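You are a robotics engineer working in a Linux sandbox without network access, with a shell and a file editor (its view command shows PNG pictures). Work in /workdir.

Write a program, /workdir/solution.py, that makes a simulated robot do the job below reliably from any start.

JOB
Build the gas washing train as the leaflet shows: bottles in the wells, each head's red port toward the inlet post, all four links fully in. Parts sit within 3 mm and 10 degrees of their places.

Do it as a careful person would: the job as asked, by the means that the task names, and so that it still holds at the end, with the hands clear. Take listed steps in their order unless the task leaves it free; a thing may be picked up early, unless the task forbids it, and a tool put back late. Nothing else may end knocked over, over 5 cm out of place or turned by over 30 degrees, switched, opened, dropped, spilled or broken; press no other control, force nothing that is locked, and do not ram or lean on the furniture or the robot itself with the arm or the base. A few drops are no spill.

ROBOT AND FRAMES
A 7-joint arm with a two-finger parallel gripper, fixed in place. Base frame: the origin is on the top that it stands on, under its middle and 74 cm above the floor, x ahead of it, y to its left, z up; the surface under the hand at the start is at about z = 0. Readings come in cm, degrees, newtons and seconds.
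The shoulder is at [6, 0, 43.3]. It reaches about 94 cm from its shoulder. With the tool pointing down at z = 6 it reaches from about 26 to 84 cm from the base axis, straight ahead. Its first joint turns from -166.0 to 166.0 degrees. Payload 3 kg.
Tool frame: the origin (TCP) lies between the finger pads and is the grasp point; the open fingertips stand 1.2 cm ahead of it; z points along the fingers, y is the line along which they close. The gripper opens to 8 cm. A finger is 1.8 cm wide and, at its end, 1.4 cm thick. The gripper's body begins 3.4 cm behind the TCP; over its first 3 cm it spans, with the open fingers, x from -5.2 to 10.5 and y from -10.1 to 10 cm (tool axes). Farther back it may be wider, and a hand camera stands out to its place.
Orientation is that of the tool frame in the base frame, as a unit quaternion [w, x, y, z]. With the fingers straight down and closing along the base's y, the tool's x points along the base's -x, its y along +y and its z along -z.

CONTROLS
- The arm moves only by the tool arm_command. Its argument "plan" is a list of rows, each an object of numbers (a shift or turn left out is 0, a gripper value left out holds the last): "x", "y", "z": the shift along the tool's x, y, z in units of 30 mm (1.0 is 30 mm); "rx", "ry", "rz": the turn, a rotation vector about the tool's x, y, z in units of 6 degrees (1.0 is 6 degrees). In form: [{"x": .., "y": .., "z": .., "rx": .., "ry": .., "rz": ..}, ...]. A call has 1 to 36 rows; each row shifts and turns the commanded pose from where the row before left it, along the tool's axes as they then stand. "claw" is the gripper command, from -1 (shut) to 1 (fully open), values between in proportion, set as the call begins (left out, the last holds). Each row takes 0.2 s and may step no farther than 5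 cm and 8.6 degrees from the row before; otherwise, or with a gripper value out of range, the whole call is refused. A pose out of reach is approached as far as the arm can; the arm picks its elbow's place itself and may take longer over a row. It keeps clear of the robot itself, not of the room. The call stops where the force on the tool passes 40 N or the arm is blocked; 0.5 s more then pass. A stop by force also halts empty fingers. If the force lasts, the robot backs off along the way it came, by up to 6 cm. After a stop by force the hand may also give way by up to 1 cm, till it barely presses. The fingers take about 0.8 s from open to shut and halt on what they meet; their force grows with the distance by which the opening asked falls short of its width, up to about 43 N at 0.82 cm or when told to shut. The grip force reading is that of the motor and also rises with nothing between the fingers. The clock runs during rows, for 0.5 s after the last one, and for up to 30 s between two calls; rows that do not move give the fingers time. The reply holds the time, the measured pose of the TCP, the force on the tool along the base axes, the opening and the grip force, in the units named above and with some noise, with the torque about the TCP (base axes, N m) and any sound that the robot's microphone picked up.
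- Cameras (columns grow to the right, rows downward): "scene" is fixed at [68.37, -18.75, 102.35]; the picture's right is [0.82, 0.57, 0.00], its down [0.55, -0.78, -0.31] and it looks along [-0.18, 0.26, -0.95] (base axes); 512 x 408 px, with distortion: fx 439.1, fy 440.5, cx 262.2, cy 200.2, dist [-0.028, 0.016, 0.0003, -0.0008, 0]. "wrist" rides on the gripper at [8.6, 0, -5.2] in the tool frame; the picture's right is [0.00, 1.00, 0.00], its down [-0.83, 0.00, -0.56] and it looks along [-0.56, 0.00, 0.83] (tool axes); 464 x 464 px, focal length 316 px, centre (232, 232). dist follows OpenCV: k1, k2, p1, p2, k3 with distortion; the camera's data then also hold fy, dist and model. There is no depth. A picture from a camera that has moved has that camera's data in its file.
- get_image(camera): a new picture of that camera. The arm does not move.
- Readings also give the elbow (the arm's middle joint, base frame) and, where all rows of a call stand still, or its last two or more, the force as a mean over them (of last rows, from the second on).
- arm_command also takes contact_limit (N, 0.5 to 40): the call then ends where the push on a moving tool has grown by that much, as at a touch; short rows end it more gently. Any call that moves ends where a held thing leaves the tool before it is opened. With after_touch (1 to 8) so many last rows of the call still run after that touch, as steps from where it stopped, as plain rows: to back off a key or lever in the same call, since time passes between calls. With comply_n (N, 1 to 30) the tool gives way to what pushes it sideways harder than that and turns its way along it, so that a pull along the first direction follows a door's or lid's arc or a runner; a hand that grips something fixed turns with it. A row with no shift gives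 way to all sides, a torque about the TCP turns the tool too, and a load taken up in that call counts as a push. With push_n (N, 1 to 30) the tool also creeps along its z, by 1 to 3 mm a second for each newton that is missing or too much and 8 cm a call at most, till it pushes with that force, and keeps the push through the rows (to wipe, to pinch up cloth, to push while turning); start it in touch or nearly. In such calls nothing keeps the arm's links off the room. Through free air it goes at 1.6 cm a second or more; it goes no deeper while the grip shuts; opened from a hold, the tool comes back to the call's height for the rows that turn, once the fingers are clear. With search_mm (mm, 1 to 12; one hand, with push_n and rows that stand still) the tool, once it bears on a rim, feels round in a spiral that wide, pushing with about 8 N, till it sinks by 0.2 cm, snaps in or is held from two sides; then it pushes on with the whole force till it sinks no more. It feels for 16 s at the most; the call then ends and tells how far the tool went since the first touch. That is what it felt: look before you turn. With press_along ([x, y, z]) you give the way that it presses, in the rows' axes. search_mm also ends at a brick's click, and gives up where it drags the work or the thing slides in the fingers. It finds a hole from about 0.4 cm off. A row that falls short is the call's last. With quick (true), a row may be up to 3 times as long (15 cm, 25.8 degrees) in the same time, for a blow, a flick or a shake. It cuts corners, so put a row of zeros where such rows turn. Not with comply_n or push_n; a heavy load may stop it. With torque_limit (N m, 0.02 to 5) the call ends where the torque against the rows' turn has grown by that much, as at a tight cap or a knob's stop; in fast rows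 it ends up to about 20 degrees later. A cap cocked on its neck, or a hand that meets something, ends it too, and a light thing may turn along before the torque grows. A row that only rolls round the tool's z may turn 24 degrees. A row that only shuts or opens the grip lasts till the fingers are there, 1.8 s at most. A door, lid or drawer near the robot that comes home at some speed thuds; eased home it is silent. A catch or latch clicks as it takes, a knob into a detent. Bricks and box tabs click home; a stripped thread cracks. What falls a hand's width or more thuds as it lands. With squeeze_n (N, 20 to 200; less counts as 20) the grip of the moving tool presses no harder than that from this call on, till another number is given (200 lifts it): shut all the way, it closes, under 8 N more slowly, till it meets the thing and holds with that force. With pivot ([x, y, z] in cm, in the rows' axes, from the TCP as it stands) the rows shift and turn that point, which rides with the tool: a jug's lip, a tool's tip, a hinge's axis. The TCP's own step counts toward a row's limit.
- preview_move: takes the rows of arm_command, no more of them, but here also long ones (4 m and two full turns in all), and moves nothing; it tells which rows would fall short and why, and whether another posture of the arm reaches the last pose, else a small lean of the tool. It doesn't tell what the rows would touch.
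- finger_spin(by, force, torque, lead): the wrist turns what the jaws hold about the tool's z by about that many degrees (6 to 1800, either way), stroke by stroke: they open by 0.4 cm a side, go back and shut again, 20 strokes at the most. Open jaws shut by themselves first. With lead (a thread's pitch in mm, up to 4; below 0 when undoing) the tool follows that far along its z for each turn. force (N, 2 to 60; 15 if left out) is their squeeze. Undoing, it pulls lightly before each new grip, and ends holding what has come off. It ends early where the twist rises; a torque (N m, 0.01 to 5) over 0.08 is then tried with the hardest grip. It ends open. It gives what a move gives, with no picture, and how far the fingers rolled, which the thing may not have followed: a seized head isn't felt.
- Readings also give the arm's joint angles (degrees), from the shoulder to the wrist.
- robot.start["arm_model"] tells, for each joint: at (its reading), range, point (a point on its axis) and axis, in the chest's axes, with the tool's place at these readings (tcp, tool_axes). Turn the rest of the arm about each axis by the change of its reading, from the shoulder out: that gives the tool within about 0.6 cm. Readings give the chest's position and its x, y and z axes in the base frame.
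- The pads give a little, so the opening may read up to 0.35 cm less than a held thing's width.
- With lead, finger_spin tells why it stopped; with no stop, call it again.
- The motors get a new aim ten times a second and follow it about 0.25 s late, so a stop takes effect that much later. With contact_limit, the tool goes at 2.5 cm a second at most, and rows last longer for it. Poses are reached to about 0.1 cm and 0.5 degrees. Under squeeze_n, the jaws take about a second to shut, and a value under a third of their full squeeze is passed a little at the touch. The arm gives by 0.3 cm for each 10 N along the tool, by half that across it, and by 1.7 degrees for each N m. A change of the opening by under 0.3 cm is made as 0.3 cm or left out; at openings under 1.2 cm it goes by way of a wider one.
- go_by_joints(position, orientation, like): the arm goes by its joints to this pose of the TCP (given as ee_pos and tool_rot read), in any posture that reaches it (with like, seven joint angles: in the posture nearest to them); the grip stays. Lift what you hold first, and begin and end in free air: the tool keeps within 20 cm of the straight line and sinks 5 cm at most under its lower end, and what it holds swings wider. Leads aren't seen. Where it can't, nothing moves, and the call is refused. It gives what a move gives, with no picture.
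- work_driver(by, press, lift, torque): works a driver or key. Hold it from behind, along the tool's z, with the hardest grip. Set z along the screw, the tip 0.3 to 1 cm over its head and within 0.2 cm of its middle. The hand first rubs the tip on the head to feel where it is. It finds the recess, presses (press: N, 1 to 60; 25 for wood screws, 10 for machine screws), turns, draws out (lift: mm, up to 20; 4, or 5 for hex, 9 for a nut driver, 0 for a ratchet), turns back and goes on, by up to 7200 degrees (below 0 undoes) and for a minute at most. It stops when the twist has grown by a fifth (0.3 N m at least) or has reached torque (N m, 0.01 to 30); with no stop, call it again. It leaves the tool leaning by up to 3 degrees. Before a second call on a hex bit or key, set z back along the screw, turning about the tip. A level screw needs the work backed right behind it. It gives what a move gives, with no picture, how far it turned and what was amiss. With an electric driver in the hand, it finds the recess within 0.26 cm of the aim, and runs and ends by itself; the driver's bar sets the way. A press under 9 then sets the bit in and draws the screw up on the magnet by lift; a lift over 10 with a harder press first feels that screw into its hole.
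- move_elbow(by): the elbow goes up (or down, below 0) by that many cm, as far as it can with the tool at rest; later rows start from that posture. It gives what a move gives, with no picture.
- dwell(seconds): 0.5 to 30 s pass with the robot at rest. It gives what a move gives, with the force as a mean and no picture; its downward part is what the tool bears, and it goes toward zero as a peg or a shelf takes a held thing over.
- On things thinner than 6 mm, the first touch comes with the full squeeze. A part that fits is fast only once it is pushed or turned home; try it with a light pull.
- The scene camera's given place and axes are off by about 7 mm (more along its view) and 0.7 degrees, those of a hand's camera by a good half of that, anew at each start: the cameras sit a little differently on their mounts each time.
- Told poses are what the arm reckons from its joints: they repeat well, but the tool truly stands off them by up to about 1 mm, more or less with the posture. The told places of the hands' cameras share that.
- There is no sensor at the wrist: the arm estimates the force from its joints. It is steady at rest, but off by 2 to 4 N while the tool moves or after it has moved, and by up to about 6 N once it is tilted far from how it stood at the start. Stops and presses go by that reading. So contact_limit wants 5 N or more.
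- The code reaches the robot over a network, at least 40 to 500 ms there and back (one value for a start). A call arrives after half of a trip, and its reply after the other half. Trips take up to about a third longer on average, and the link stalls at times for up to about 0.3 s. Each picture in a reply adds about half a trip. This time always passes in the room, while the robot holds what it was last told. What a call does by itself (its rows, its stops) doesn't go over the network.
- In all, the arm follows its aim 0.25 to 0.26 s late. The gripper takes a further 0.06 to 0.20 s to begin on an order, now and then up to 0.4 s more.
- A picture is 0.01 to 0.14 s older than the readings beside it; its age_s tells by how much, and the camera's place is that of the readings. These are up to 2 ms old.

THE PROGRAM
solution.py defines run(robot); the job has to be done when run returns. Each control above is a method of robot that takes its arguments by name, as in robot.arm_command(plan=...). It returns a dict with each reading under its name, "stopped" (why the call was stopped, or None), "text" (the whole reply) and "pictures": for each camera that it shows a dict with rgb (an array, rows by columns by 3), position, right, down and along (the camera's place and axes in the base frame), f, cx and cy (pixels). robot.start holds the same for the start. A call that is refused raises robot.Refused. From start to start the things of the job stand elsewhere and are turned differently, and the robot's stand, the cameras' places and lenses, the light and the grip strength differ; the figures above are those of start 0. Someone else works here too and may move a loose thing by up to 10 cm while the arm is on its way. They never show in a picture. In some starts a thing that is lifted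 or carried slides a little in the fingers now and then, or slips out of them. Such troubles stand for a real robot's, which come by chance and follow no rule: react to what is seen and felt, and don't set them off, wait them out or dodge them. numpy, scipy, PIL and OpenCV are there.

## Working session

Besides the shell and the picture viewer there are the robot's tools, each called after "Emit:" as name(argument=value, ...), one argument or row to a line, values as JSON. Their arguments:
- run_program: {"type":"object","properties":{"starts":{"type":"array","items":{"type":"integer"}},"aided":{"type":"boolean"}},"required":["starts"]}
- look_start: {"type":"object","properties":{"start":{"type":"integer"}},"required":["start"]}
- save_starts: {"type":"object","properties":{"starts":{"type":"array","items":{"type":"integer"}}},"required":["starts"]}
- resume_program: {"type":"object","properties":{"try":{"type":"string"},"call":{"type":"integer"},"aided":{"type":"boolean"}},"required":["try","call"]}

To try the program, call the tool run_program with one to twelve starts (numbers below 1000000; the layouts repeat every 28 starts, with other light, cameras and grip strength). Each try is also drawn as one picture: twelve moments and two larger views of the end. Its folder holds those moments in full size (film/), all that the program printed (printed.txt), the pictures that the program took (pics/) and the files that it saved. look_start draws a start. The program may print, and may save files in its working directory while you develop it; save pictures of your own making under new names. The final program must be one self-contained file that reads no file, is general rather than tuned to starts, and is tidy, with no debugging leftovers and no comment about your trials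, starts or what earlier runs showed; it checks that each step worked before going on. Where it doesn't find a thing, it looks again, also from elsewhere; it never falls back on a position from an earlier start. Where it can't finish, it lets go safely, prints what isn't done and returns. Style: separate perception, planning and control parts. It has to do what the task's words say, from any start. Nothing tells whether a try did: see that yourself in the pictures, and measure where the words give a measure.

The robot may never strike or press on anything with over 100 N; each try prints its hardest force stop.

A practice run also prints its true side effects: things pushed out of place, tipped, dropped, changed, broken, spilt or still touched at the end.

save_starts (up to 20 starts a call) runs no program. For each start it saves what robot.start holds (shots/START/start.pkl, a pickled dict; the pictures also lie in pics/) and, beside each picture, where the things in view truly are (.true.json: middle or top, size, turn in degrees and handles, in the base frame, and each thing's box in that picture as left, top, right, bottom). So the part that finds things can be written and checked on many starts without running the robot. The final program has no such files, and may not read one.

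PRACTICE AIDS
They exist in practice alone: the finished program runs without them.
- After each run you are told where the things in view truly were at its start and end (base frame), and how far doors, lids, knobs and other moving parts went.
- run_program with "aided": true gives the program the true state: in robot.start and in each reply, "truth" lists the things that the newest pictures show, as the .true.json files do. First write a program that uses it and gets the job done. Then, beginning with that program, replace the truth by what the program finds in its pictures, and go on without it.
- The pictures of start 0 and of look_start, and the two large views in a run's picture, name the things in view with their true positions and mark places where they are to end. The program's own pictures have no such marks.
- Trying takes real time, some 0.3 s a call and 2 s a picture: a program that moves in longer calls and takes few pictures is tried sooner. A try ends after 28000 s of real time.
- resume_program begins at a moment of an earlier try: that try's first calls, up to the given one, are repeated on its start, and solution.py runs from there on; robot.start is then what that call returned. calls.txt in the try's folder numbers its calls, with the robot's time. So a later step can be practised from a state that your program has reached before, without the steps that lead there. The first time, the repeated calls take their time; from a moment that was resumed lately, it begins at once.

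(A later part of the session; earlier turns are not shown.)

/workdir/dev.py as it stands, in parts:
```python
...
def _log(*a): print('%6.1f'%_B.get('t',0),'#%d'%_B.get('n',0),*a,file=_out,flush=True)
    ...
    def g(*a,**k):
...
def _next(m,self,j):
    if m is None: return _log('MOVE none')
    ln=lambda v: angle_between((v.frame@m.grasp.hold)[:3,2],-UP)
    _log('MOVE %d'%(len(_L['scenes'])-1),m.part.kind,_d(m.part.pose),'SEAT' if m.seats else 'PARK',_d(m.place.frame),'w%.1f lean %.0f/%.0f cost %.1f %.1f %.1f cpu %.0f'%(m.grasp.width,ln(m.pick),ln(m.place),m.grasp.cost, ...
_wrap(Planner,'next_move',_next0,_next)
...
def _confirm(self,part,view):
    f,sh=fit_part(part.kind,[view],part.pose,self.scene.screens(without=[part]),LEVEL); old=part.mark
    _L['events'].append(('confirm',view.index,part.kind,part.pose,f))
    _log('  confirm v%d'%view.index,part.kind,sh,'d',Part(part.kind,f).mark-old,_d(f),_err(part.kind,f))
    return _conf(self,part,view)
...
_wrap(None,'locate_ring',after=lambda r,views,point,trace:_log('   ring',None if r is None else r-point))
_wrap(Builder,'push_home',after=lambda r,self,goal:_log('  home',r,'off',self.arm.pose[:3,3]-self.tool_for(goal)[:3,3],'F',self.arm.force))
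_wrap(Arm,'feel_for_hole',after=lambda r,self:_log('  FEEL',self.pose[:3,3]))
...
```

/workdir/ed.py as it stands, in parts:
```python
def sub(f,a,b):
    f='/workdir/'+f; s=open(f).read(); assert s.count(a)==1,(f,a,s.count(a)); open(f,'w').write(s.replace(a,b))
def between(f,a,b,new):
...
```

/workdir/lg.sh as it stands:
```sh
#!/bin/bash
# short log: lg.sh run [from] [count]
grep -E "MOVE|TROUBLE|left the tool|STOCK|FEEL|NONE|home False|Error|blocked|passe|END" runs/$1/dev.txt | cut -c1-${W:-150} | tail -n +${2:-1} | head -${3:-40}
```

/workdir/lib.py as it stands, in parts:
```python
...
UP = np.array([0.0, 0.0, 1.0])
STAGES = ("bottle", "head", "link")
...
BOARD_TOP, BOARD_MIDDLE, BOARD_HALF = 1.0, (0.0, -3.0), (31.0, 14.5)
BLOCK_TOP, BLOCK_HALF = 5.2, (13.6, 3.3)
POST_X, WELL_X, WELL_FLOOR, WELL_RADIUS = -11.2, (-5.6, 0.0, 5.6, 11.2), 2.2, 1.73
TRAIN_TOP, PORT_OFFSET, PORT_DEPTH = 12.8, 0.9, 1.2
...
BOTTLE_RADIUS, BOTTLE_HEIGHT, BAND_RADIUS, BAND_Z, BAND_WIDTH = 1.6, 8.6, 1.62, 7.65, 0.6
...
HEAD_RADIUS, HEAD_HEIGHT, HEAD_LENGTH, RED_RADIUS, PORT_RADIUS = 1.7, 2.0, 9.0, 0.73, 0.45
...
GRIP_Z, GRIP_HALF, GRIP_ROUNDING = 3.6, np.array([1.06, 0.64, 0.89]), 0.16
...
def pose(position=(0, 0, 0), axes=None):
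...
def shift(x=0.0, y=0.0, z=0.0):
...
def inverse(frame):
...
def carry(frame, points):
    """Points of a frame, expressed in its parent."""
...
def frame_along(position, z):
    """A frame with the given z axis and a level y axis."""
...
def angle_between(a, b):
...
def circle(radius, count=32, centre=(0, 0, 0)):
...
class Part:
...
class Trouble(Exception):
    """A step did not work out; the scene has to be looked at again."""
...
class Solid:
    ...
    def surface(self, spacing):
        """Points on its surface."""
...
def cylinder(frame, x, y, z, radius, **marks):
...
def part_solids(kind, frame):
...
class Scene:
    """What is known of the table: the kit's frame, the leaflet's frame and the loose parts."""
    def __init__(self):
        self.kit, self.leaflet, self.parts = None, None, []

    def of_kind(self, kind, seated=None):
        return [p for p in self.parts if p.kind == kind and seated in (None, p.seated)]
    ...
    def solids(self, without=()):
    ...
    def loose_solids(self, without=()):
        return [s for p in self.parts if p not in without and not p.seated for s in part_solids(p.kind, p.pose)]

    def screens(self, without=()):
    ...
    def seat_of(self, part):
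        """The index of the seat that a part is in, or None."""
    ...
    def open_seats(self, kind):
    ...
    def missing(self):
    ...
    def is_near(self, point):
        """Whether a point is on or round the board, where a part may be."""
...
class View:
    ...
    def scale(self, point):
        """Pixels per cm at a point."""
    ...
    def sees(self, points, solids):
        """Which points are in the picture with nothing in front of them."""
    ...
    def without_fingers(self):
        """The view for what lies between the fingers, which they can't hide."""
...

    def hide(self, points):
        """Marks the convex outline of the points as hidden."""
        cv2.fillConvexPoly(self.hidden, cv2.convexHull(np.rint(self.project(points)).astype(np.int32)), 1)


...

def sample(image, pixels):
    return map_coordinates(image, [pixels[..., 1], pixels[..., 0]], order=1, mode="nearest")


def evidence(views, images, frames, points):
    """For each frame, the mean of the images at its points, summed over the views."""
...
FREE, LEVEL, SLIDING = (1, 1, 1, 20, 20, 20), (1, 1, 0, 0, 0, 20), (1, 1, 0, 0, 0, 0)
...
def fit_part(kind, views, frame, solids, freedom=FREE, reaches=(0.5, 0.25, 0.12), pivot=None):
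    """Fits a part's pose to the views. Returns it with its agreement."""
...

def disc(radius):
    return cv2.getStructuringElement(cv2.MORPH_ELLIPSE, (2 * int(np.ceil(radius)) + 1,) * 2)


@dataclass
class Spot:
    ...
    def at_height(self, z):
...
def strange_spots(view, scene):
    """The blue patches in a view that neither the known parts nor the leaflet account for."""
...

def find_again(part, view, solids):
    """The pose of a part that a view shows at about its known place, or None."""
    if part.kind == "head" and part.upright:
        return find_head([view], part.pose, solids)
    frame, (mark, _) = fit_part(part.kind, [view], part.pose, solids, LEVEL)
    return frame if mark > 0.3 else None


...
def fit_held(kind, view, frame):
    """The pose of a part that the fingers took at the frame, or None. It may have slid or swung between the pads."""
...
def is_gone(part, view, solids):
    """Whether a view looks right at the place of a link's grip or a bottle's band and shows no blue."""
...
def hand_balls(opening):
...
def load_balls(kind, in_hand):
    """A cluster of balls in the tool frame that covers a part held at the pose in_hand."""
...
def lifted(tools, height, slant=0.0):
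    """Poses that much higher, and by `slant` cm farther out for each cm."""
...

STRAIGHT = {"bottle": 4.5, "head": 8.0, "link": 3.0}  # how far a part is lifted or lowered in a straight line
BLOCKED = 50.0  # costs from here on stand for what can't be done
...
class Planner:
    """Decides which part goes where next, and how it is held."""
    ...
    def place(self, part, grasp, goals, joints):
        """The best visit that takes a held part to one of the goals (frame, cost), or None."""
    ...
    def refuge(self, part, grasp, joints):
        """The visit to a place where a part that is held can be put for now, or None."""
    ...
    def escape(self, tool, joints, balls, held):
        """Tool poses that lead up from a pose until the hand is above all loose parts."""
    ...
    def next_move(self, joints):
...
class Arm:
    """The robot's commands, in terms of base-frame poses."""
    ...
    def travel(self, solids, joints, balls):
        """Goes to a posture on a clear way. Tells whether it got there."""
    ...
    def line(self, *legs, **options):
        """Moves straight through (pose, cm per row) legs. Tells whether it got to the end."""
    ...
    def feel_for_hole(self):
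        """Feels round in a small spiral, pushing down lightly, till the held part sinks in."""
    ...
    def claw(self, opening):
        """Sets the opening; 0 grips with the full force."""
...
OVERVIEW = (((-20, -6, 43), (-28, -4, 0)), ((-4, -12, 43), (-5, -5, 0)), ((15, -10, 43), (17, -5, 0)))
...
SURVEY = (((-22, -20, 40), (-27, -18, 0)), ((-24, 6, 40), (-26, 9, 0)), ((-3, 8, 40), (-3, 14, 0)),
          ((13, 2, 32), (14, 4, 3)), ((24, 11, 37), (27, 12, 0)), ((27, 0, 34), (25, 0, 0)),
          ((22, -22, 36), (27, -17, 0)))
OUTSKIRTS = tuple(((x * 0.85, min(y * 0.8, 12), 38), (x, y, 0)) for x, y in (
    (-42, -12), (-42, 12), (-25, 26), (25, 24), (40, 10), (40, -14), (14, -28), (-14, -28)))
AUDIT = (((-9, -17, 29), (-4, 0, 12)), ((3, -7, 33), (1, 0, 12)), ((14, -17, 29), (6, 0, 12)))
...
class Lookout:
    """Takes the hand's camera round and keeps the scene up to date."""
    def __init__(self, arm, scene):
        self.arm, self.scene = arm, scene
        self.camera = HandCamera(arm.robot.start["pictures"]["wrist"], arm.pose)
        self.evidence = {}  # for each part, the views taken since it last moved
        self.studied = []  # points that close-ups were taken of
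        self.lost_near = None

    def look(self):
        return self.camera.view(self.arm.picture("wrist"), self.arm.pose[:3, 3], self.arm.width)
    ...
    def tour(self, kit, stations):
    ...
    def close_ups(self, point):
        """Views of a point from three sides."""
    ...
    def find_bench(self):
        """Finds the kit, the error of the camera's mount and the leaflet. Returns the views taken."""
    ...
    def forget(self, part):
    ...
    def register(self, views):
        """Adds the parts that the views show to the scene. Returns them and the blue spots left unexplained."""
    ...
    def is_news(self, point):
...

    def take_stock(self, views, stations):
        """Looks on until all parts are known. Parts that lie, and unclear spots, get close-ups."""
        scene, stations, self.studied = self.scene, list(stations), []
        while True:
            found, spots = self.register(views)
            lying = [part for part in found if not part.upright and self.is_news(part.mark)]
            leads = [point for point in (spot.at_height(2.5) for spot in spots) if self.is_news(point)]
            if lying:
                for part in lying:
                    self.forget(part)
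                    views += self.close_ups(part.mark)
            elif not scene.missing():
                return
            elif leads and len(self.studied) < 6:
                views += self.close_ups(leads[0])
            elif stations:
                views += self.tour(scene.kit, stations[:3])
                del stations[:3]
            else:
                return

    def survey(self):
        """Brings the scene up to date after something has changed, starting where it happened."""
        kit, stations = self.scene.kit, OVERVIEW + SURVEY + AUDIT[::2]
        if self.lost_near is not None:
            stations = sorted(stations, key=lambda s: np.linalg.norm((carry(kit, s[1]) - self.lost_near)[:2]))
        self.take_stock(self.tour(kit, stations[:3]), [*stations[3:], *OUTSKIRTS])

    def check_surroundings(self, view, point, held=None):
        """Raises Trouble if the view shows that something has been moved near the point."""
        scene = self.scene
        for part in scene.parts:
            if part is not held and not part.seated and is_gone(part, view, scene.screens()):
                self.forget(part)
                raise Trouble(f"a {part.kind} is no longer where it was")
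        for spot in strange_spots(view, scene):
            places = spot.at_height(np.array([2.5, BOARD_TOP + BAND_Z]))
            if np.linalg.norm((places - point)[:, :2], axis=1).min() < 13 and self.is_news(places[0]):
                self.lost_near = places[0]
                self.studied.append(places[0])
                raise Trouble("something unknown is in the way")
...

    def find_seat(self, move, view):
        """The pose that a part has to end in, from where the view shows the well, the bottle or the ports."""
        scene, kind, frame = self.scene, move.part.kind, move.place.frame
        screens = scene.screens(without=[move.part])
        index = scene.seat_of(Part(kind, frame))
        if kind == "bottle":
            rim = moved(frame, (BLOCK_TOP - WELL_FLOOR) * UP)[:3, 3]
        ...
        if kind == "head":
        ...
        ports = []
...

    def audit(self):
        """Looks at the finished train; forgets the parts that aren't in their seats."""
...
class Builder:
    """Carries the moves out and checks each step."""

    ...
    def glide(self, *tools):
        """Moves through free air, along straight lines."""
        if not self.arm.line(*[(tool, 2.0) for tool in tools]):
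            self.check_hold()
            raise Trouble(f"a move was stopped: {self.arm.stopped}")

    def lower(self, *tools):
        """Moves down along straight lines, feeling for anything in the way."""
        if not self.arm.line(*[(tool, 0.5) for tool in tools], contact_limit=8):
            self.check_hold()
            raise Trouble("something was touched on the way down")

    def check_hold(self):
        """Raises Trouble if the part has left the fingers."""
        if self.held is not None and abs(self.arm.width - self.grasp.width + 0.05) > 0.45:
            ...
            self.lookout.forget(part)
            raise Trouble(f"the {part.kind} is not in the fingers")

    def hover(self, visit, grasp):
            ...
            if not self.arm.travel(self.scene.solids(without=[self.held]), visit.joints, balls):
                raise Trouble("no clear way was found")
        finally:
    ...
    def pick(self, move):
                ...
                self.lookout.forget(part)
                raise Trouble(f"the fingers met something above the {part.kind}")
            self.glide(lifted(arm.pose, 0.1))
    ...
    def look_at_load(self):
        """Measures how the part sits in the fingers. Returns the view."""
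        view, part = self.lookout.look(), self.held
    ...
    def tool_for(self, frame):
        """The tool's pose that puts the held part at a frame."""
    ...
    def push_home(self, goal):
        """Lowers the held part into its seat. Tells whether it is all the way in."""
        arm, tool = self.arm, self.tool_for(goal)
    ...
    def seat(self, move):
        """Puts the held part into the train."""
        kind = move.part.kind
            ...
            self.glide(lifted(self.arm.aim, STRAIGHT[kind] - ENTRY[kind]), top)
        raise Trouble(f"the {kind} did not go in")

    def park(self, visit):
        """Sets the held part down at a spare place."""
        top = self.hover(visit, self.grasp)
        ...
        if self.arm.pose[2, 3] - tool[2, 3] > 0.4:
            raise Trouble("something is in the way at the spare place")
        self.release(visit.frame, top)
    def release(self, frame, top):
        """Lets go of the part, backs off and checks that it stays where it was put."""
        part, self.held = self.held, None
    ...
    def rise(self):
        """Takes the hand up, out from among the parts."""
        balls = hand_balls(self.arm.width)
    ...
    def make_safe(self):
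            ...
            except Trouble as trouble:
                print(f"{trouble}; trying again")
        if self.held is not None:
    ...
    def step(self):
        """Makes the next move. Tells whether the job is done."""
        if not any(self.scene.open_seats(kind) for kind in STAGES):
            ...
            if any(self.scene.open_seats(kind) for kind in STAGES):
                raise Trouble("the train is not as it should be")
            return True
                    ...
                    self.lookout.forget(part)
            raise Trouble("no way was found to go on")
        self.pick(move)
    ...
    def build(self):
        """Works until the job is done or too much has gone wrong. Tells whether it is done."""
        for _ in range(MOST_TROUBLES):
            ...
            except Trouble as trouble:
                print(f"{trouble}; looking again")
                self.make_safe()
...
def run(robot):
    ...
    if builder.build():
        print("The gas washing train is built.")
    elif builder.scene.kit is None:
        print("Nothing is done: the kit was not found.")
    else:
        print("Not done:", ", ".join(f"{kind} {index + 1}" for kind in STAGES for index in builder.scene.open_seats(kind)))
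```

```bash
cd /workdir && cat ed.py && cat > /tmp/e1.py <<'EOF'
import sys; sys.path.insert(0,'/workdir')
from ed import *
# ---- scene: unknown things
sub('src/a2_solids.py','''        self.kit, self.leaflet, self.parts = None, None, []
''','''        self.kit, self.leaflet, self.parts = None, None, []
        self.suspects = []  # points where something unknown was glimpsed
''')
sub('src/a2_solids.py','''        return [s for p in self.parts if p not in without and not p.seated for s in part_solids(p.kind, p.pose)]
''','''        solids = [s for p in self.parts if p not in without and not p.seated for s in part_solids(p.kind, p.pose)]
        return solids + [cylinder(np.eye(4), x, y, (0, BOARD_TOP + BOTTLE_HEIGHT), 4.0) for x, y, _ in self.suspects]
''')
sub('src/c4_grasp.py','"link": 3.0}','"link": 3.5}')
# ---- lookout
between('src/d2_look.py','    def take_stock(self, views, stations):','    def find_seat(self','''    def take_stock(self, views, stations):
        """Looks on until all parts are known. Parts that lie, and unclear spots, get close-ups."""
        scene, stations = self.scene, list(stations)
        while True:
            found, spots = self.register(views)
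            lying = [part for part in found if not part.upright and self.is_news(part.mark)]
            leads = [point for point in (spot.at_height(2.5) for spot in spots) if self.is_news(point)]
            if lying:
                for part in lying:
                    self.forget(part)
                    views += self.close_ups(part.mark)
            elif not scene.missing():
                break
            elif leads and len(self.studied) < 6:
                views += self.close_ups(leads[0])
            elif stations:
                views += self.tour(scene.kit, stations[:3])
                del stations[:3]
            else:
                break
        self.studied, scene.suspects = [], []

    def stations(self):
        """The places to look from, starting with those nearest to where something has last changed."""
        stations = OVERVIEW + SURVEY + AUDIT[::2]
        if self.lost_near is not None:
            stations = sorted(stations, key=lambda s: np.linalg.norm((carry(self.scene.kit, s[1]) - self.lost_near)[:2]))
        return [*stations, *OUTSKIRTS]

    def survey(self):
        """Brings the scene up to date after something has changed."""
        stations = self.stations()
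        self.take_stock(self.tour(self.scene.kit, stations[:3]), stations[3:])

    def find_anew(self, part):
        """Finds out how a part lies that was put down without an exact hold."""
        self.forget(part)
        known = list(self.scene.parts)
        self.take_stock(self.close_ups(part.mark), self.stations())
        for found in self.scene.of_kind(part.kind):
            if found not in known:
                found.moves = part.moves

    def check_surroundings(self, view, point, held=None):
        """Raises Trouble if the view shows that something has been moved near the point."""
        scene = self.scene
        for part in scene.parts if held is None else ():
            if not part.seated and is_gone(part, view, scene.solids(without=[part])):
                self.forget(part)
                raise Trouble(f"a {part.kind} is no longer where it was")
        if held is not None:
            view = view.without([solid.surface(1.0) for solid in part_solids(held.kind, held.pose)], 0.8)
        for spot in strange_spots(view, scene):
            places = spot.at_height(np.array([2.5, BOARD_TOP + BAND_Z]))
            near = np.linalg.norm((places - point)[:, :2], axis=1).min() < 13 and scene.is_near(places[0])
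            if near and all(np.linalg.norm(places[0] - alarm) > 4 for alarm in self.alarms):
                self.lost_near = places[0]
                self.alarms.append(places[0])
                scene.suspects += list(places)
                raise Trouble("something unknown is in the way")

    def confirm(self, part, view):
        """Refines a part's pose with a new view, if it is in sight. Raises Trouble if the part isn't there."""
        screens = self.scene.screens(without=[part])
        if not in_sight(part, view, screens):
            return
        frame = find_again(part, view, screens)
        if frame is None or np.linalg.norm(Part(part.kind, frame).mark - part.mark) > 0.6:
            self.forget(part)
            raise Trouble(f"a {part.kind} is not where it should be")
        if part.level:
            part.pose = frame
        else:
            self.evidence[part] = self.evidence[part] + [view]
            part.pose = fit_part(part.kind, self.evidence[part], part.pose, screens, FREE, (0.25, 0.12))[0]

''')
sub('src/d2_look.py','''        self.lost_near = None

''','''        self.alarms = []  # points where something unknown has been glimpsed before
        self.lost_near = None

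''')
sub('src/b1_view.py','''    def hide(self, points):''','''    def without(self, bodies, margin):
        """The view with these convex bodies, each given by points, and a margin round them marked as hidden."""
        view = self.without_fingers()
        for points in bodies:
            view.hide(points)
        view.hidden = cv2.dilate(view.hidden, disc(margin * self.scale(bodies[0][0]))) | self.hidden
        return view

    def hide(self, points):''')
sub('src/b3_parts.py','''def disc(radius):
    return cv2.getStructuringElement(cv2.MORPH_ELLIPSE, (2 * int(np.ceil(radius)) + 1,) * 2)


''','')
sub('src/b1_view.py','''def sample(image, pixels):''','''def disc(radius):
    return cv2.getStructuringElement(cv2.MORPH_ELLIPSE, (2 * int(np.ceil(radius)) + 1,) * 2)


def sample(image, pixels):''')
sub('src/b3_parts.py','''def find_again(part, view, solids):''','''def in_sight(part, view, solids):
    """Whether a view has most of a part's mark in it."""
    radius = {"bottle": BAND_RADIUS, "head": PORT_OFFSET + RED_RADIUS, "link": GRIP_HALF[0]}[part.kind]
    points = part.mark + circle(radius, 12) @ part.pose[:3, :3].T
    return view.sees(points, solids).mean() > 0.55


def find_again(part, view, solids):''')
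EOF
python3 /tmp/e1.py && cat > src/d3_work.py <<'EOF'


ENTRY = {"bottle": BLOCK_TOP - WELL_FLOOR, "head": 1.3, "link": PORT_DEPTH}  # how deep a part goes into its seat
MOST_TROUBLES, MOST_MOVES = 14, 50


class Builder:
    """Carries the moves out and checks each step."""

    def __init__(self, robot):
        self.arm, self.scene = Arm(robot), Scene()
        self.lookout = Lookout(self.arm, self.scene)
        self.planner = Planner(self.arm.router, self.scene)
        self.held, self.grasp, self.origin, self.moves = None, None, None, 0

    def glide(self, *tools):
        """Moves through free air, along straight lines."""
        if not self.arm.line(*[(tool, 2.0) for tool in tools]):
            self.check_hold()
            raise Trouble(f"a move was stopped: {self.arm.stopped}")

    def lower(self, *tools):
        """Moves down along straight lines, feeling for anything in the way."""
        if not self.arm.line(*[(tool, 0.5) for tool in tools], contact_limit=8):
            self.check_hold()
            raise Trouble("something was touched on the way down")

    def check_hold(self):
        """Raises Trouble if the part has left the fingers."""
        if self.held is not None and abs(self.arm.width - self.grasp.width + 0.05) > min(0.45, 0.7 * self.grasp.width):
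            part, self.held = self.held, None
            part.pose = self.arm.pose @ inverse(self.grasp.hold)
            self.lookout.forget(part)
            raise Trouble(f"the {part.kind} is not in the fingers")

    def hand(self, opening):
        """The balls that cover the hand and what it holds."""
        return hand_balls(opening) + (load_balls(self.held.kind, inverse(self.grasp.hold)) if self.held else [])

    def hover(self, visit):
        """Brings the hand over a place. Returns the tool's pose there."""
        try:
            if not self.arm.travel(self.scene.solids(without=[self.held]), visit.joints, self.hand(visit.grasp.opening)):
                raise Trouble("no clear way was found")
        finally:
            self.check_hold()
        return self.arm.aim

    def pick(self, part, visit):
        """Takes a part and lifts it."""
        arm, grasp, hold = self.arm, visit.grasp, inverse(part.pose) @ visit.tool

        def above(height):
            return lifted(part.pose @ hold, height, grasp.slant)

        arm.claw(grasp.opening)
        top = self.hover(visit)
        view = self.lookout.look()
        self.lookout.confirm(part, view)
        self.lookout.check_surroundings(view, part.mark)
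        self.lower(above(STRAIGHT[part.kind]), above(3.5))
        self.lookout.confirm(part, self.lookout.look())
        self.glide(above(3.0))
        if not arm.line((above(0), 0.5), contact_limit=7):
            if arm.pose[2, 3] - above(0)[2, 3] > 0.35:
                self.lookout.forget(part)
                raise Trouble(f"the fingers met something above the {part.kind}")
            self.glide(lifted(arm.pose, 0.1))
        arm.claw(0)
        width = grasp.width if grasp.exact else max(arm.width + 0.05, 0.3)
        self.held, self.grasp = part, replace(grasp, hold=grasp.hold @ inverse(above(0)) @ arm.pose, width=width)
        self.origin = replace(visit, frame=above(0) @ inverse(grasp.hold))
        self.check_hold()
        self.glide(lifted(arm.aim, STRAIGHT[part.kind], grasp.slant), top)
        self.check_hold()

    def look_at_load(self):
        """Measures how the part sits in the fingers. Returns the view."""
        view, part = self.lookout.look(), self.held
        frame = fit_held(part.kind, view, view.tool @ inverse(self.grasp.hold)) if self.grasp.exact else None
        if frame is not None:
            self.grasp = replace(self.grasp, hold=inverse(frame) @ view.tool)
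        part.pose = view.tool @ inverse(self.grasp.hold)
        return view

    def over(self, frame, height):
        """The tool's pose that puts the held part that high over a frame."""
        return lifted(frame @ self.grasp.hold, height, self.grasp.slant)

    def height_over(self, frame):
        return self.arm.pose[2, 3] - self.over(frame, 0)[2, 3]

    def push_home(self, goal):
        """Lowers the held part into its seat. Tells whether it is all the way in."""
        arm = self.arm
        for feel in (True, False):
            arm.line((lifted(arm.aim, self.over(goal, -0.7)[2, 3] - arm.aim[2, 3]), 0.5), contact_limit=8)
            self.check_hold()
            if self.height_over(goal) < 0.3:
                return True
            if feel:
                arm.feel_for_hole()
        return False

    def seat(self, move):
        """Puts the held part into the train."""
        kind = move.part.kind
        top = self.hover(move.place)
        for _ in range(3):
            goal = self.lookout.find_seat(move, self.look_at_load())
            if kind == "head":  # its dip tube is off the middle and goes in first
                entry = goal @ shift(x=0.6)
                self.lower(self.over(entry, STRAIGHT[kind]))
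                if not self.arm.line((self.over(entry, 5.0), 0.5), contact_limit=7):
                    self.glide(self.over(entry, STRAIGHT[kind]), top)
                    continue
            else:
                self.lower(self.over(goal, STRAIGHT[kind]))
            self.lower(self.over(goal, ENTRY[kind] + 1.2))
            self.look_at_load()
            self.lower(self.over(goal, ENTRY[kind] + 0.7))
            if self.push_home(goal):
                return self.release(goal, top)
            self.glide(lifted(self.arm.aim, STRAIGHT[kind] - ENTRY[kind]), top)
        raise Trouble(f"the {kind} did not go in")

    def park(self, visit):
        """Sets the held part down at a spare place."""
        kind, frame, slack = self.held.kind, visit.frame, 0.4 if self.grasp.exact else 1.6
        top = self.hover(visit)
        self.lookout.check_surroundings(self.look_at_load(), frame[:3, 3], self.held)
        self.lower(self.over(frame, STRAIGHT[kind]))
        self.look_at_load()
        self.lower(self.over(frame, STRAIGHT[kind] - 1.5))
        self.arm.line((self.over(frame, slack), 0.5), (self.over(frame, -0.15), 0.1), contact_limit=6)
        self.check_hold()
        if self.height_over(frame) > slack:
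            self.scene.suspects.append(frame[:3, 3])
            raise Trouble("something is in the way at the spare place")
        self.release(frame, top)

    def release(self, frame, top):
        """Lets go of the part, backs off and checks that it stays where it was put."""
        part, self.held = self.held, None
        part.pose, part.level = frame, True
        if part.kind == "bottle" and not part.upright:
            part.pose = frame_along(frame[:3, 3], frame[:3, 2])
        self.arm.claw(self.grasp.opening)
        self.glide(lifted(self.arm.aim, STRAIGHT[part.kind], self.grasp.slant), top)
        if self.grasp.exact:
            self.lookout.confirm(part, self.lookout.look())
            part.seated = self.scene.seat_of(part) is not None
        else:
            self.lookout.find_anew(part)

    def rise(self):
        """Takes the hand up, out from among the parts."""
        for tool in self.planner.escape(self.arm.pose, self.arm.joints, self.hand(self.arm.width), self.held):
            self.arm.line((tool, 1.5))

    def make_safe(self):
        """Empties the hand, at a spare place or else where the part came from, and takes it up."""
        for attempt in range(5):
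            try:
                self.check_hold()
                if self.held is None:
                    break
                self.rise()
                visit = self.planner.refuge(self.held, self.grasp, self.arm.joints) if attempt < 3 else None
                self.park(visit or self.origin)
            except Trouble as trouble:
                print(f"{trouble}; trying again")
        if self.held is not None:
            self.arm.line((lifted(self.arm.aim, -25), 0.5), contact_limit=6)
            self.lookout.forget(self.held)
            self.held = None
        if self.arm.shut:
            self.arm.claw(self.grasp.opening)
        self.rise()

    def step(self):
        """Makes the next move. Tells whether the job is done."""
        if not any(self.scene.open_seats(kind) for kind in STAGES):
            self.lookout.audit()
            if any(self.scene.open_seats(kind) for kind in STAGES):
                raise Trouble("the train is not as it should be")
            return True
        move = self.planner.next_move(self.arm.joints)
        if move is None:
            for part in self.scene.parts[:]:
                if not part.seated:
                    self.lookout.forget(part)
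            raise Trouble("no way was found to go on")
        move.part.moves += 1
        self.moves += 1
        self.pick(move.part, move.pick)
        if move.seats:
            self.seat(move)
        else:
            self.park(move.place)
        return False

    def build(self):
        """Works until the job is done or too much has gone wrong. Tells whether it is done."""
        for _ in range(MOST_TROUBLES):
            try:
                if self.scene.kit is None:
                    self.lookout.take_stock(self.lookout.find_bench(), OUTSKIRTS)
                else:
                    self.lookout.survey()
                while self.moves < MOST_MOVES:
                    if self.step():
                        return True
                return False
            except Trouble as trouble:
                print(f"{trouble}; looking again")
                self.make_safe()
        return False


def run(robot):
    builder = Builder(robot)
    if builder.build():
        print("The gas washing train is built.")
    elif builder.scene.kit is None:
        print("Nothing is done: the kit was not found.")
    else:
        print("Not done:", ", ".join(f"{kind} {index + 1}" for kind in STAGES for index in builder.scene.open_seats(kind)))
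EOF
python3 - <<'EOF'
import sys; sys.path.insert(0,'/workdir')
from ed import *
sub('dev.py',"ln=lambda v: angle_between((v.frame@m.grasp.hold)[:3,2],-UP)","ln=lambda v: angle_between(v.tool[:3,2],-UP); g=m.pick.grasp")
sub('dev.py',"'w%.1f lean %.0f/%.0f cost %.1f %.1f %.1f cpu %.0f'%(m.grasp.width,ln(m.pick),ln(m.place),m.grasp.cost,m.pick.cost","'%s w%.1f lean %.0f/%.0f cost %.1f %.1f cpu %.0f'%('' if g.exact else 'PINCH',g.width,ln(m.pick),ln(m.place),m.pick.cost")
sub('dev.py',"self.arm.pose[:3,3]-self.tool_for(goal)[:3,3]","self.arm.pose[:3,3]-self.over(goal,0)[:3,3]")
sub('dev.py',"    _log('  confirm v%d'%view.index,part.kind,sh,","    _log('  confirm v%d'%view.index,part.kind,'' if in_sight(part,view,self.scene.screens(without=[part])) else 'HIDDEN',sh,")
EOF
python3 build.py dev.py && python3 -c "import solution" ; python3 -m pyflakes lib.py 2>/dev/null | head; cat t6.py
```

```text
def sub(f,a,b):
    f='/workdir/'+f; s=open(f).read(); assert s.count(a)==1,(f,a,s.count(a)); open(f,'w').write(s.replace(a,b))
def between(f,a,b,new):
    f='/workdir/'+f; s=open(f).read(); i=s.index(a); j=s.index(b,i+1) if b else len(s); open(f,'w').write(s[:i]+new+s[j:])
from truth import *
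import sys,time
def desc(sc,p):
    q=inverse(sc.kit)@p
    return f"({q[0,3]:.1f},{q[1,3]:.1f},{q[2,3]:.1f})"
def lean(T): return angle_between(T[:3,2],-UP)
def sim(s,sc,verbose=True):
    K=Kinematics(start(s)); R=Router(K); P=Planner(R,sc); q=np.array(start(s)['joint angles'],float)
    n=0; t00=time.time()
    while any(sc.open_seats(k) for k in STAGES) and n<30:
        t0=time.time(); m=P.next_move(q)
        if m is None: pickle.dump((sc,q),open(f'scenes/stuck{s}.pkl','wb')); print(s,'STUCK',[(p.kind,desc(sc,p.pose),round(p.tilt)) for p in sc.parts if not p.seated],flush=True); return False
        g=m.pick.grasp; sol=sc.solids(without=[m.part]); hb=hand_balls(g.opening)
        r1=next(R.routes(sc.solids(),q,m.pick.joints,hb),None); r2=next(R.routes(sol,m.pick.joints,m.place.joints,hb+load_balls(m.part.kind,inverse(g.hold))),None)
        if (verbose and (not m.seats or not m.part.upright or m.cost>5.5)) or r1 is None or r2 is None:
            print(s,n,m.part.kind,desc(sc,m.part.pose),'t%.0f'%m.part.tilt,'->','SEAT' if m.seats else desc(sc,m.place.frame),'' if g.exact else 'PINCH o%.1f s%.2f a%.0f'%(g.opening,g.slant,pose_gap(m.pick.frame,m.part.pose)[1]),'w%.1f'%g.width,
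              'lean %.0f/%.0f'%(lean(m.pick.tool),lean(m.place.tool)),'c %.1f %.1f'%(m.pick.cost,m.place.cost),'r',r1 and len(r1),r2 and len(r2),'%.0fs'%(time.time()-t0),flush=True)
        p=m.part; p.pose=m.place.frame; p.moves+=1; p.seated=m.seats; p.level=True; q=m.place.joints; n+=1
        if p.kind=='bottle' and not p.upright: p.pose=frame_along(p.pose[:3,3],p.pose[:3,2])
    print(s,'done',n,'moves %.0fs'%(time.time()-t00),flush=True); return True
if __name__=='__main__':
    for s in map(int,sys.argv[1:]): sim(s,pickle.load(open(f'scenes/{s}.pkl','rb')))
```

```bash
cd /workdir && export OMP_NUM_THREADS=1 && (nohup python3 t6.py 0 2 5 6 7 8 9 10 11 12 14 15 16 17 18 19 20 21 23 24 > o1.txt 2>&1 &) ; sleep 1
```

```text
(no output)
```

Emit:
run_program(
  starts=[0,8,10,14],
  aided=true,
)

```text
start 0: the program ran to its end; ended at 891 s after 484 calls; force stops 0; side effects: none; picture: runs/018_start0/film.png
truly, at the start (base frame, cm): bottle head middle [83.0, 1.4, 6.9], turned 25.0 degrees; tube link middle [77.1, 6.3, 3.3], turned 107.0 degrees; gas washing bottle middle [44.9, 20.5, 5.3], turned -136.0 degrees; bottle head middle [83.0, 7.6, 6.9], turned -40.0 degrees; tube link middle [56.0, 1.2, 3.3], turned 0.0 degrees; gas washing bottle middle [29.1, -3.2, 5.3], turned 91.0 degrees; bottle head middle [83.0, 13.8, 6.9], turned 15.0 degrees; tube link middle [64.5, 4.7, 3.3], turned 85.0 degrees; gas washing bottle middle [32.8, 5.2, 5.3], turned 0.0 degrees; bottle head middle [83.0, 20.0, 6.9], turned -20.0 degrees; tube link middle [52.2, 25.7, 1.2], turned -145.0 degrees; bottle block middle [59.0, 13.7, 6.9], turned 0.0 degrees; gas train kit board middle [59.5, 10.7, 4.7], turned 0.0 degrees; gas train leaflet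 middle [63.9, 40.7, 13.3], turned 10.0 degrees
truly, at the end (base frame, cm): gas washing bottle middle [53.9, 13.6, 6.5], turned -3.0 degrees; bottle head middle [54.0, 13.7, 8.3], turned 1.0 degrees; tube link middle [56.8, 13.6, 13.9], turned 0.0 degrees; gas washing bottle middle [59.5, 13.7, 6.5], turned -153.0 degrees; bottle head middle [65.2, 13.7, 8.3], turned 0.0 degrees; tube link middle [62.4, 13.7, 13.9], turned 0.0 degrees; gas washing bottle middle [70.7, 13.7, 6.5], turned 9.0 degrees; bottle head middle [70.8, 13.7, 8.3], turned 0.0 degrees; tube link middle [68.1, 13.7, 13.9], turned 1.0 degrees; gas washing bottle middle [65.2, 13.7, 6.5], turned -96.0 degrees; bottle head middle [59.6, 13.7, 8.3], turned 1.0 degrees; tube link middle [51.1, 13.7, 13.9], turned 180.0 degrees; bottle block middle [59.0, 13.7, 6.9], turned 0.0 degrees; gas train kit board middle [59.5, 10.7, 4.7], turned 0.0 degrees; gas train leaflet middle [63.9, 40.7, 13.3], turned 10.0 degrees
something unknown is in the way; looking again
the link is not in the fingers; looking again
no way was found to go on; looking again
no way was found to go on; looking again
no way was found to go on; looking again
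no way was found to go on; looking again
no way was found to go on; looking again
The gas washing train is built.

start 8: the program ran to its end; ended at 889 s after 489 calls; force stops 0; side effects: none; picture: runs/018_start8/film.png
truly, at the start (base frame, cm): gas washing bottle middle [24.2, 26.2, 5.3], turned 145.0 degrees; bottle head middle [64.8, 52.6, 6.9], turned 70.0 degrees; tube link middle [19.5, 33.3, 3.3], turned -72.0 degrees; gas washing bottle middle [31.9, 13.5, 5.3], turned 52.0 degrees; bottle head middle [60.4, 57.0, 6.9], turned 5.0 degrees; tube link middle [48.5, 43.7, 3.3], turned 151.0 degrees; gas washing bottle middle [37.3, 53.0, 5.3], turned 83.0 degrees; bottle head middle [56.0, 61.4, 6.9], turned 60.0 degrees; tube link middle [46.8, 37.3, 3.3], turned 39.0 degrees; gas washing bottle middle [26.6, 19.8, 5.3], turned 45.0 degrees; bottle head middle [51.6, 65.8, 6.9], turned 25.0 degrees; tube link middle [60.0, 39.8, 0.9], turned -180.0 degrees; bottle block middle [39.1, 44.3, 6.9], turned 45.0 degrees; gas train leaflet middle [14.9, 62.0, 13.3], turned 55.0 degrees; gas train kit board middle [41.6, 42.6, 4.7], turned 45.0 degrees
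truly, at the end (base frame, cm): gas washing bottle middle [39.4, 44.7, 6.5], turned 156.0 degrees; bottle head middle [64.8, 52.6, 6.9], turned 70.0 degrees; tube link middle [19.5, 33.3, 3.3], turned -72.0 degrees; gas washing bottle middle [47.4, 52.6, 6.5], turned -8.0 degrees; bottle head middle [60.4, 57.0, 6.9], turned 5.0 degrees; tube link middle [48.5, 43.7, 3.3], turned 151.0 degrees; gas washing bottle middle [43.5, 48.7, 6.5], turned 108.0 degrees; bottle head middle [56.0, 61.4, 6.9], turned 60.0 degrees; tube link middle [37.0, 21.7, 3.3], turned -165.0 degrees; gas washing bottle middle [25.3, 19.9, 5.3], turned -150.0 degrees; bottle head middle [51.6, 65.8, 6.9], turned 25.0 degrees; tube link middle [60.0, 39.8, 0.9], turned -180.0 degrees; bottle block middle [39.1, 44.3, 6.9], turned 45.0 degrees; gas train kit board middle [41.6, 42.6, 4.7], turned 45.0 degrees; gas train leaflet middle [14.9, 62.0, 13.3], turned 55.0 degrees
no clear way was found; looking again
no clear way was found; trying again
no clear way was found; trying again
no clear way was found; trying again
no clear way was found; looking again
no clear way was found; trying again
no clear way was found; trying again
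no clear way was found; trying again
no clear way was found; looking again
no clear way was found; trying again
no clear way was found; trying again
no clear way was found; trying again
no clear way was found; looking again
no clear way was found; looking again
no clear way was found; looking again
no way was found to go on; looking again
no clear way was found; looking again
no clear way was found; looking again
no clear way was found; looking again
no clear way was found; looking again
no clear way was found; looking again
no clear way was found; looking again
no way was found to go on; looking again
Not done: bottle 1, head 1, head 2, head 3, head 4, link 1, link 2, link 3, link 4

start 10: the program ran to its end; ended at 1457 s after 603 calls; force stops 0; side effects: none; picture: runs/018_start10/film.png
truly, at the start (base frame, cm): bottle head middle [78.0, -3.6, 6.9], turned 25.0 degrees; tube link middle [51.4, 17.9, 3.3], turned 114.0 degrees; gas washing bottle middle [28.6, -6.2, 5.3], turned -70.0 degrees; bottle head middle [78.0, 2.6, 6.9], turned -40.0 degrees; tube link middle [54.9, 2.8, 3.3], turned -164.0 degrees; gas washing bottle middle [36.2, -3.9, 5.3], turned 56.0 degrees; bottle head middle [78.0, 8.8, 6.9], turned 15.0 degrees; tube link middle [61.3, 3.0, 3.3], turned -14.0 degrees; gas washing bottle middle [27.8, 0.2, 5.3], turned 0.0 degrees; bottle head middle [78.0, 15.0, 6.9], turned -20.0 degrees; tube link middle [60.0, -7.5, 1.7], turned -133.0 degrees; bottle block middle [54.0, 8.7, 6.9], turned 0.0 degrees; gas train kit board middle [54.5, 5.7, 4.7], turned 0.0 degrees
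truly, at the end (base frame, cm): gas washing bottle middle [54.5, 8.7, 6.5], turned 75.0 degrees; bottle head middle [48.9, 8.7, 8.3], turned 1.0 degrees; tube link middle [62.9, 8.6, 13.9], turned -179.0 degrees; gas washing bottle middle [48.9, 8.7, 6.5], turned -165.0 degrees; bottle head middle [60.2, 8.6, 8.3], turned -1.0 degrees; tube link middle [57.3, 8.7, 13.9], turned 178.0 degrees; gas washing bottle middle [65.7, 8.7, 6.5], turned 29.0 degrees; bottle head middle [65.8, 8.7, 8.3], turned 1.0 degrees; tube link middle [35.9, 13.4, 3.3], turned 173.0 degrees; gas washing bottle middle [60.2, 8.7, 6.5], turned -68.0 degrees; bottle head middle [54.5, 8.7, 8.3], turned 3.0 degrees; tube link middle [51.7, 8.7, 13.9], turned 179.0 degrees; bottle block middle [54.0, 8.7, 6.9], turned 0.0 degrees; gas train kit board middle [54.5, 5.7, 4.7], turned 0.0 degrees; gas train leaflet middle [63.5, 34.9, 13.3], turned -8.0 degrees
something unknown is in the way; looking again
something unknown is in the way; trying again
something unknown is in the way; trying again
something unknown is in the way; trying again
something unknown is in the way; trying again
something unknown is in the way; looking again
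no way was found to go on; looking again
no way was found to go on; looking again
no way was found to go on; looking again
no way was found to go on; looking again
no way was found to go on; looking again
no way was found to go on; looking again
no way was found to go on; looking again
no way was found to go on; looking again
no way was found to go on; looking again
no way was found to go on; looking again
no way was found to go on; looking again
no way was found to go on; looking again
Not done: link 1

start 14: the program ran to its end; ended at 1066 s after 1213 calls; force stops 0; side effects: none; picture: runs/018_start14/film.png
truly, at the start (base frame, cm): gas washing bottle middle [34.5, 5.1, 5.3], turned 117.0 degrees; bottle head middle [78.0, -3.6, 6.9], turned 25.0 degrees; tube link middle [25.8, -7.1, 3.3], turned 27.0 degrees; gas washing bottle middle [26.2, 12.8, 5.3], turned -112.0 degrees; bottle head middle [78.0, 2.6, 6.9], turned -40.0 degrees; tube link middle [58.8, 1.1, 3.3], turned -1.0 degrees; gas washing bottle middle [52.5, 15.4, 5.3], turned -114.0 degrees; bottle head middle [78.0, 8.8, 6.9], turned 15.0 degrees; tube link middle [58.1, -3.8, 3.3], turned 0.0 degrees; gas washing bottle middle [27.8, 0.2, 5.3], turned 0.0 degrees; bottle head middle [78.0, 15.0, 6.9], turned -20.0 degrees; tube link middle [68.2, 21.2, 0.9], turned -66.0 degrees; gas train leaflet middle [59.0, 36.2, 13.3], turned 5.0 degrees; bottle block middle [54.0, 8.7, 6.9], turned 0.0 degrees; gas train kit board middle [54.5, 5.7, 4.7], turned 0.0 degrees
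truly, at the end (base frame, cm): gas washing bottle middle [54.5, 8.7, 6.5], turned 27.0 degrees; bottle head middle [48.9, 8.7, 8.3], turned 6.0 degrees; tube link middle [51.6, 8.8, 13.9], turned 178.0 degrees; gas washing bottle middle [60.2, 8.7, 6.5], turned 128.0 degrees; bottle head middle [60.1, 8.7, 8.3], turned 2.0 degrees; tube link middle [63.0, 8.7, 13.9], turned -2.0 degrees; gas washing bottle middle [65.7, 8.7, 6.5], turned -139.0 degrees; bottle head middle [65.7, 8.8, 8.3], turned 5.0 degrees; tube link middle [57.3, 8.7, 13.9], turned 0.0 degrees; gas washing bottle middle [48.9, 8.7, 6.5], turned -117.0 degrees; bottle head middle [54.5, 8.7, 8.3], turned 0.0 degrees; tube link middle [32.6, 14.1, 1.7], turned -1.0 degrees; bottle block middle [54.0, 8.7, 6.9], turned 0.0 degrees; gas train kit board middle [54.5, 5.7, 4.7], turned 0.0 degrees; gas train leaflet middle [59.0, 36.2, 13.3], turned 5.0 degrees
no clear way was found; looking again
no clear way was found; trying again
no clear way was found; trying again
no clear way was found; trying again
no clear way was found; looking again
no clear way was found; trying again
no clear way was found; trying again
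no clear way was found; trying again
no clear way was found; looking again
no clear way was found; trying again
no clear way was found; trying again
no clear way was found; trying again
no clear way was found; looking again
no clear way was found; trying again
no clear way was found; trying again
no clear way was found; trying again
no clear way was found; looking again
no clear way was found; trying again
no clear way was found; trying again
no clear way was found; trying again
no clear way was found; looking again
no clear way was found; trying again
no clear way was found; trying again
no clear way was found; trying again
no way was found to go on; looking again
no clear way was found; looking again
no clear way was found; trying again
no clear way was found; trying again
no clear way was found; trying again
no clear way was found; looking again
no clear way was found; trying again
no clear way was found; trying again
no clear way was found; trying again
no clear way was found; looking again
no clear way was found; looking again
no clear way was found; looking again
no clear way was found; looking again
no way was found to go on; looking again
Not done: link 1
```

```bash
cd /workdir; cat o1.txt | cut -c1-150; for s in 0 8; do echo == $s; ./lg.sh 018_start$s 1 34; done
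```

```text
Traceback (most recent call last):
  File "/workdir/t6.py", line 22, in <module>
    for s in map(int,sys.argv[1:]): sim(s,pickle.load(open(f'scenes/{s}.pkl','rb')))
                                    ~~~^^^^^^^^^^^^^^^^^^^^^^^^^^^^^^^^^^^^^^^^^^^^^
  File "/workdir/t6.py", line 11, in sim
    t0=time.time(); m=P.next_move(q)
                      ~~~~~~~~~~~^^^
  File "/workdir/lib.py", line 1762, in next_move
    return next((move for move in self.options(joints) if move is not None), None)
  File "/workdir/lib.py", line 1762, in <genexpr>
    return next((move for move in self.options(joints) if move is not None), None)
                                  ~~~~~~~~~~~~^^^^^^^^
  File "/workdir/lib.py", line 1748, in options
    yield from self.preparations(link, joints)
  File "/workdir/lib.py", line 1735, in preparations
    yield self.transfer(part, self.waiting_places(part, True), joints)
                              ~~~~~~~~~~~~~~~~~~~^^^^^^^^^^^^
  File "/workdir/lib.py", line 1681, in waiting_places
    places = self.spare_places(part, upright)
  File "/workdir/lib.py", line 1667, in spare_places
    apart = tool_clearance(scene.loose_solids(without=[part]), frames, body, 8.0)
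                           ~~~~~~~~~~~~~~~~~~^^^^^^^^^^^^^^^^
  File "/workdir/lib.py", line 272, in loose_solids
    return solids + [cylinder(np.eye(4), x, y, (0, BOARD_TOP + BOTTLE_HEIGHT), 4.0) for x, y, _ in self.suspects]
                                                                                                   ^^^^^^^^^^^^^
AttributeError: 'Scene' object has no attribute 'suspects'
== 0
  56.5 #35 STOCK 16 views; missing []
  56.5 #35 MOVE 0 link (17.58 -7.42 1.00 t0.0 y107.0) PARK (-18.00 -14.50 1.00 t0.0 y-90.0) PINCH w4.4 lean 24/24 cost 2.0 1.6 cpu 25
 123.6 #60 STOCK 23 views; missing []
 123.6 #60 MOVE 1 bottle (-22.80 -0.71 1.00 t0.0 y11.2) SEAT (-5.60 0.00 2.20 t0.0 y-15.0)  w3.2 lean 0/0 cost 0.8 0.1 cpu 16
 169.2 #81 MOVE 2 bottle (-14.62 6.89 1.00 t0.0 y-4.8) SEAT (0.00 0.00 2.20 t0.0 y-45.0)  w3.2 lean 0/0 cost 0.1 0.1 cpu 7
 202.3 #102 MOVE 3 bottle (-26.72 -8.45 1.00 t0.0 y9.9) SEAT (5.60 0.00 2.20 t0.0 y45.0)  w3.2 lean 0/0 cost 1.8 0.5 cpu 7
 245.3 #127 MOVE 4 bottle (-30.42 -16.88 1.00 t0.0 y-8.0) SEAT (11.20 -0.00 2.20 t0.0 y45.0)  w3.2 lean 0/0 cost 1.8 0.5 cpu 7
 290.1 #152 MOVE 5 head (23.49 0.06 11.40 t0.0 y10.8) SEAT (11.20 -0.00 12.80 t0.0 y0.0)  w3.4 lean 0/0 cost 2.0 0.8 cpu 7
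 324.8 #172 MOVE 6 head (23.43 -6.13 11.40 t0.0 y-45.7) SEAT (5.60 0.00 12.80 t0.0 y0.0)  w3.4 lean 0/0 cost 1.9 0.7 cpu 7
 360.8 #194 MOVE 7 head (23.49 6.35 11.40 t0.0 y-18.6) SEAT (0.00 0.00 12.80 t0.0 y0.0)  w3.4 lean 0/0 cost 2.4 0.9 cpu 7
 398.3 #216 MOVE 8 head (23.47 -12.31 11.40 t0.0 y22.7) SEAT (-5.60 0.00 12.80 t0.0 y0.0)  w3.4 lean 0/0 cost 2.0 0.9 cpu 7
 435.6 #238 MOVE 9 link (5.01 -9.02 1.00 t0.0 y-94.8) SEAT (8.40 0.00 11.60 t0.0 y0.0)  w1.3 lean 0/0 cost 0.3 0.3 cpu 0
 461.1 #257 MOVE 10 link (-3.61 -12.51 1.00 t0.0 y-0.3) SEAT (2.80 -0.00 11.60 t0.0 y0.0)  w1.3 lean 0/0 cost 2.2 0.1 cpu 0
 486.8 #277 MOVE 11 link (-18.01 -14.49 1.00 t0.0 y-82.8) SEAT (-2.80 0.00 11.60 t0.0 y0.0)  w1.3 lean 0/0 cost 0.4 0.1 cpu 0
 510.2 #296 MOVE 12 link (-5.89 10.34 1.92 t104.3 y-144.4) PARK (-20.35 4.01 1.64 t90.0 y-150.0) PINCH w4.4 lean 10/5 cost 2.2 0.8 cpu 10
 526.1 #300 TROUBLE something unknown is in the way
 532.8 #306 STOCK 82 views; missing []
 532.8 #306 MOVE 13 link (-5.91 10.32 1.82 t102.5 y-144.5) PARK (-20.35 4.01 1.64 t90.0 y-150.0) PINCH w4.4 lean 14/1 cost 2.0 0.8 cpu 10
 557.9 #316   stop: stopped in row 4: the held thing left the tool; the commanded pose is now the measured one F [1.4, 1.4, -2.7] w 0.0
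 557.9 #316 TROUBLE the link is not in the fingers
 582.5 #333 STOCK 90 views; missing []
 582.5 #333 MOVE none
 582.5 #333 TROUBLE no way was found to go on
 615.5 #347 STOCK 96 views; missing []
 615.5 #347 MOVE none
 615.5 #347 TROUBLE no way was found to go on
 648.6 #361 STOCK 102 views; missing []
 648.6 #361 MOVE none
 648.6 #361 TROUBLE no way was found to go on
 682.0 #375 STOCK 108 views; missing []
 682.0 #375 MOVE none
 682.0 #375 TROUBLE no way was found to go on
 715.5 #389 STOCK 114 views; missing []
 715.5 #389 MOVE none
== 8
  82.0 #44 STOCK 19 views; missing []
  82.0 #44 MOVE 0 link (-0.09 -10.41 1.00 t0.0 y173.2) PARK (-18.00 -14.50 1.00 t0.0 y150.0)  w1.3 lean 0/0 cost 0.4 1.7 cpu 10
 131.1 #65 MOVE 1 bottle (-23.80 -2.27 1.00 t0.0 y-43.3) SEAT (0.00 0.00 2.20 t0.0 y120.0)  w3.2 lean 0/0 cost 0.9 0.1 cpu 0
 179.3 #84   FEEL [39.39 44.53  9.51]
 184.2 #88 MOVE 2 bottle (4.32 7.46 1.00 t0.0 y-51.6) SEAT (5.60 0.00 2.20 t0.0 y135.0)  w3.2 lean 0/0 cost 0.0 0.1 cpu 0
 213.6 #108 MOVE 3 bottle (-26.70 -8.49 1.00 t0.0 y-42.8) SEAT (11.20 0.00 2.20 t0.0 y-165.0)  w3.2 lean 0/0 cost 1.8 0.5 cpu 1
 233.3 #118 TROUBLE no clear way was found
 233.3 #118 TROUBLE no clear way was found
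 233.3 #118 TROUBLE no clear way was found
 233.3 #118 TROUBLE no clear way was found
 261.0 #134 STOCK 42 views; missing []
 261.0 #134 MOVE 4 bottle (-26.65 -8.43 1.00 t0.0 y-42.7) SEAT (11.20 0.00 2.20 t0.0 y-165.0)  w3.2 lean 0/0 cost 1.8 0.5 cpu 1
 280.9 #144 TROUBLE no clear way was found
 280.9 #144 TROUBLE no clear way was found
 280.9 #144 TROUBLE no clear way was found
 280.9 #144 TROUBLE no clear way was found
 308.9 #160 STOCK 50 views; missing []
 308.9 #160 MOVE 5 bottle (-26.71 -8.44 1.00 t0.0 y-50.9) SEAT (11.20 0.00 2.20 t0.0 y-165.0)  w3.2 lean 0/0 cost 1.7 0.5 cpu 1
 328.5 #170 TROUBLE no clear way was found
 328.5 #170 TROUBLE no clear way was found
 328.5 #170 TROUBLE no clear way was found
 328.5 #170 TROUBLE no clear way was found
 355.9 #186 STOCK 58 views; missing []
 355.9 #186 MOVE 6 bottle (-27.44 -16.65 1.00 t0.0 y-40.9) SEAT (11.20 0.00 2.20 t0.0 y45.0)  w3.2 lean 0/0 cost 1.9 0.5 cpu 1
 399.9 #211 MOVE 7 bottle (-26.78 -8.53 1.00 t0.0 y-63.9) SEAT (-5.60 -0.00 2.20 t0.0 y30.0)  w3.2 lean 0/0 cost 1.7 0.5 cpu 1
 419.1 #221 TROUBLE no clear way was found
 445.9 #238 STOCK 71 views; missing []
 445.9 #238 MOVE 8 bottle (-27.49 -7.50 1.00 t0.0 y-38.5) SEAT (-5.60 -0.00 2.20 t0.0 y30.0)  w3.2 lean 0/0 cost 1.9 0.6 cpu 1
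 465.8 #248 TROUBLE no clear way was found
 493.1 #265 STOCK 79 views; missing []
 493.1 #265 MOVE 9 bottle (-27.50 -7.57 1.00 t0.0 y-39.5) SEAT (-5.60 -0.00 2.20 t0.0 y30.0)  w3.2 lean 0/0 cost 1.8 0.6 cpu 1
 512.9 #275 TROUBLE no clear way was found
 539.5 #292 STOCK 87 views; missing []
 539.5 #292 MOVE none
```

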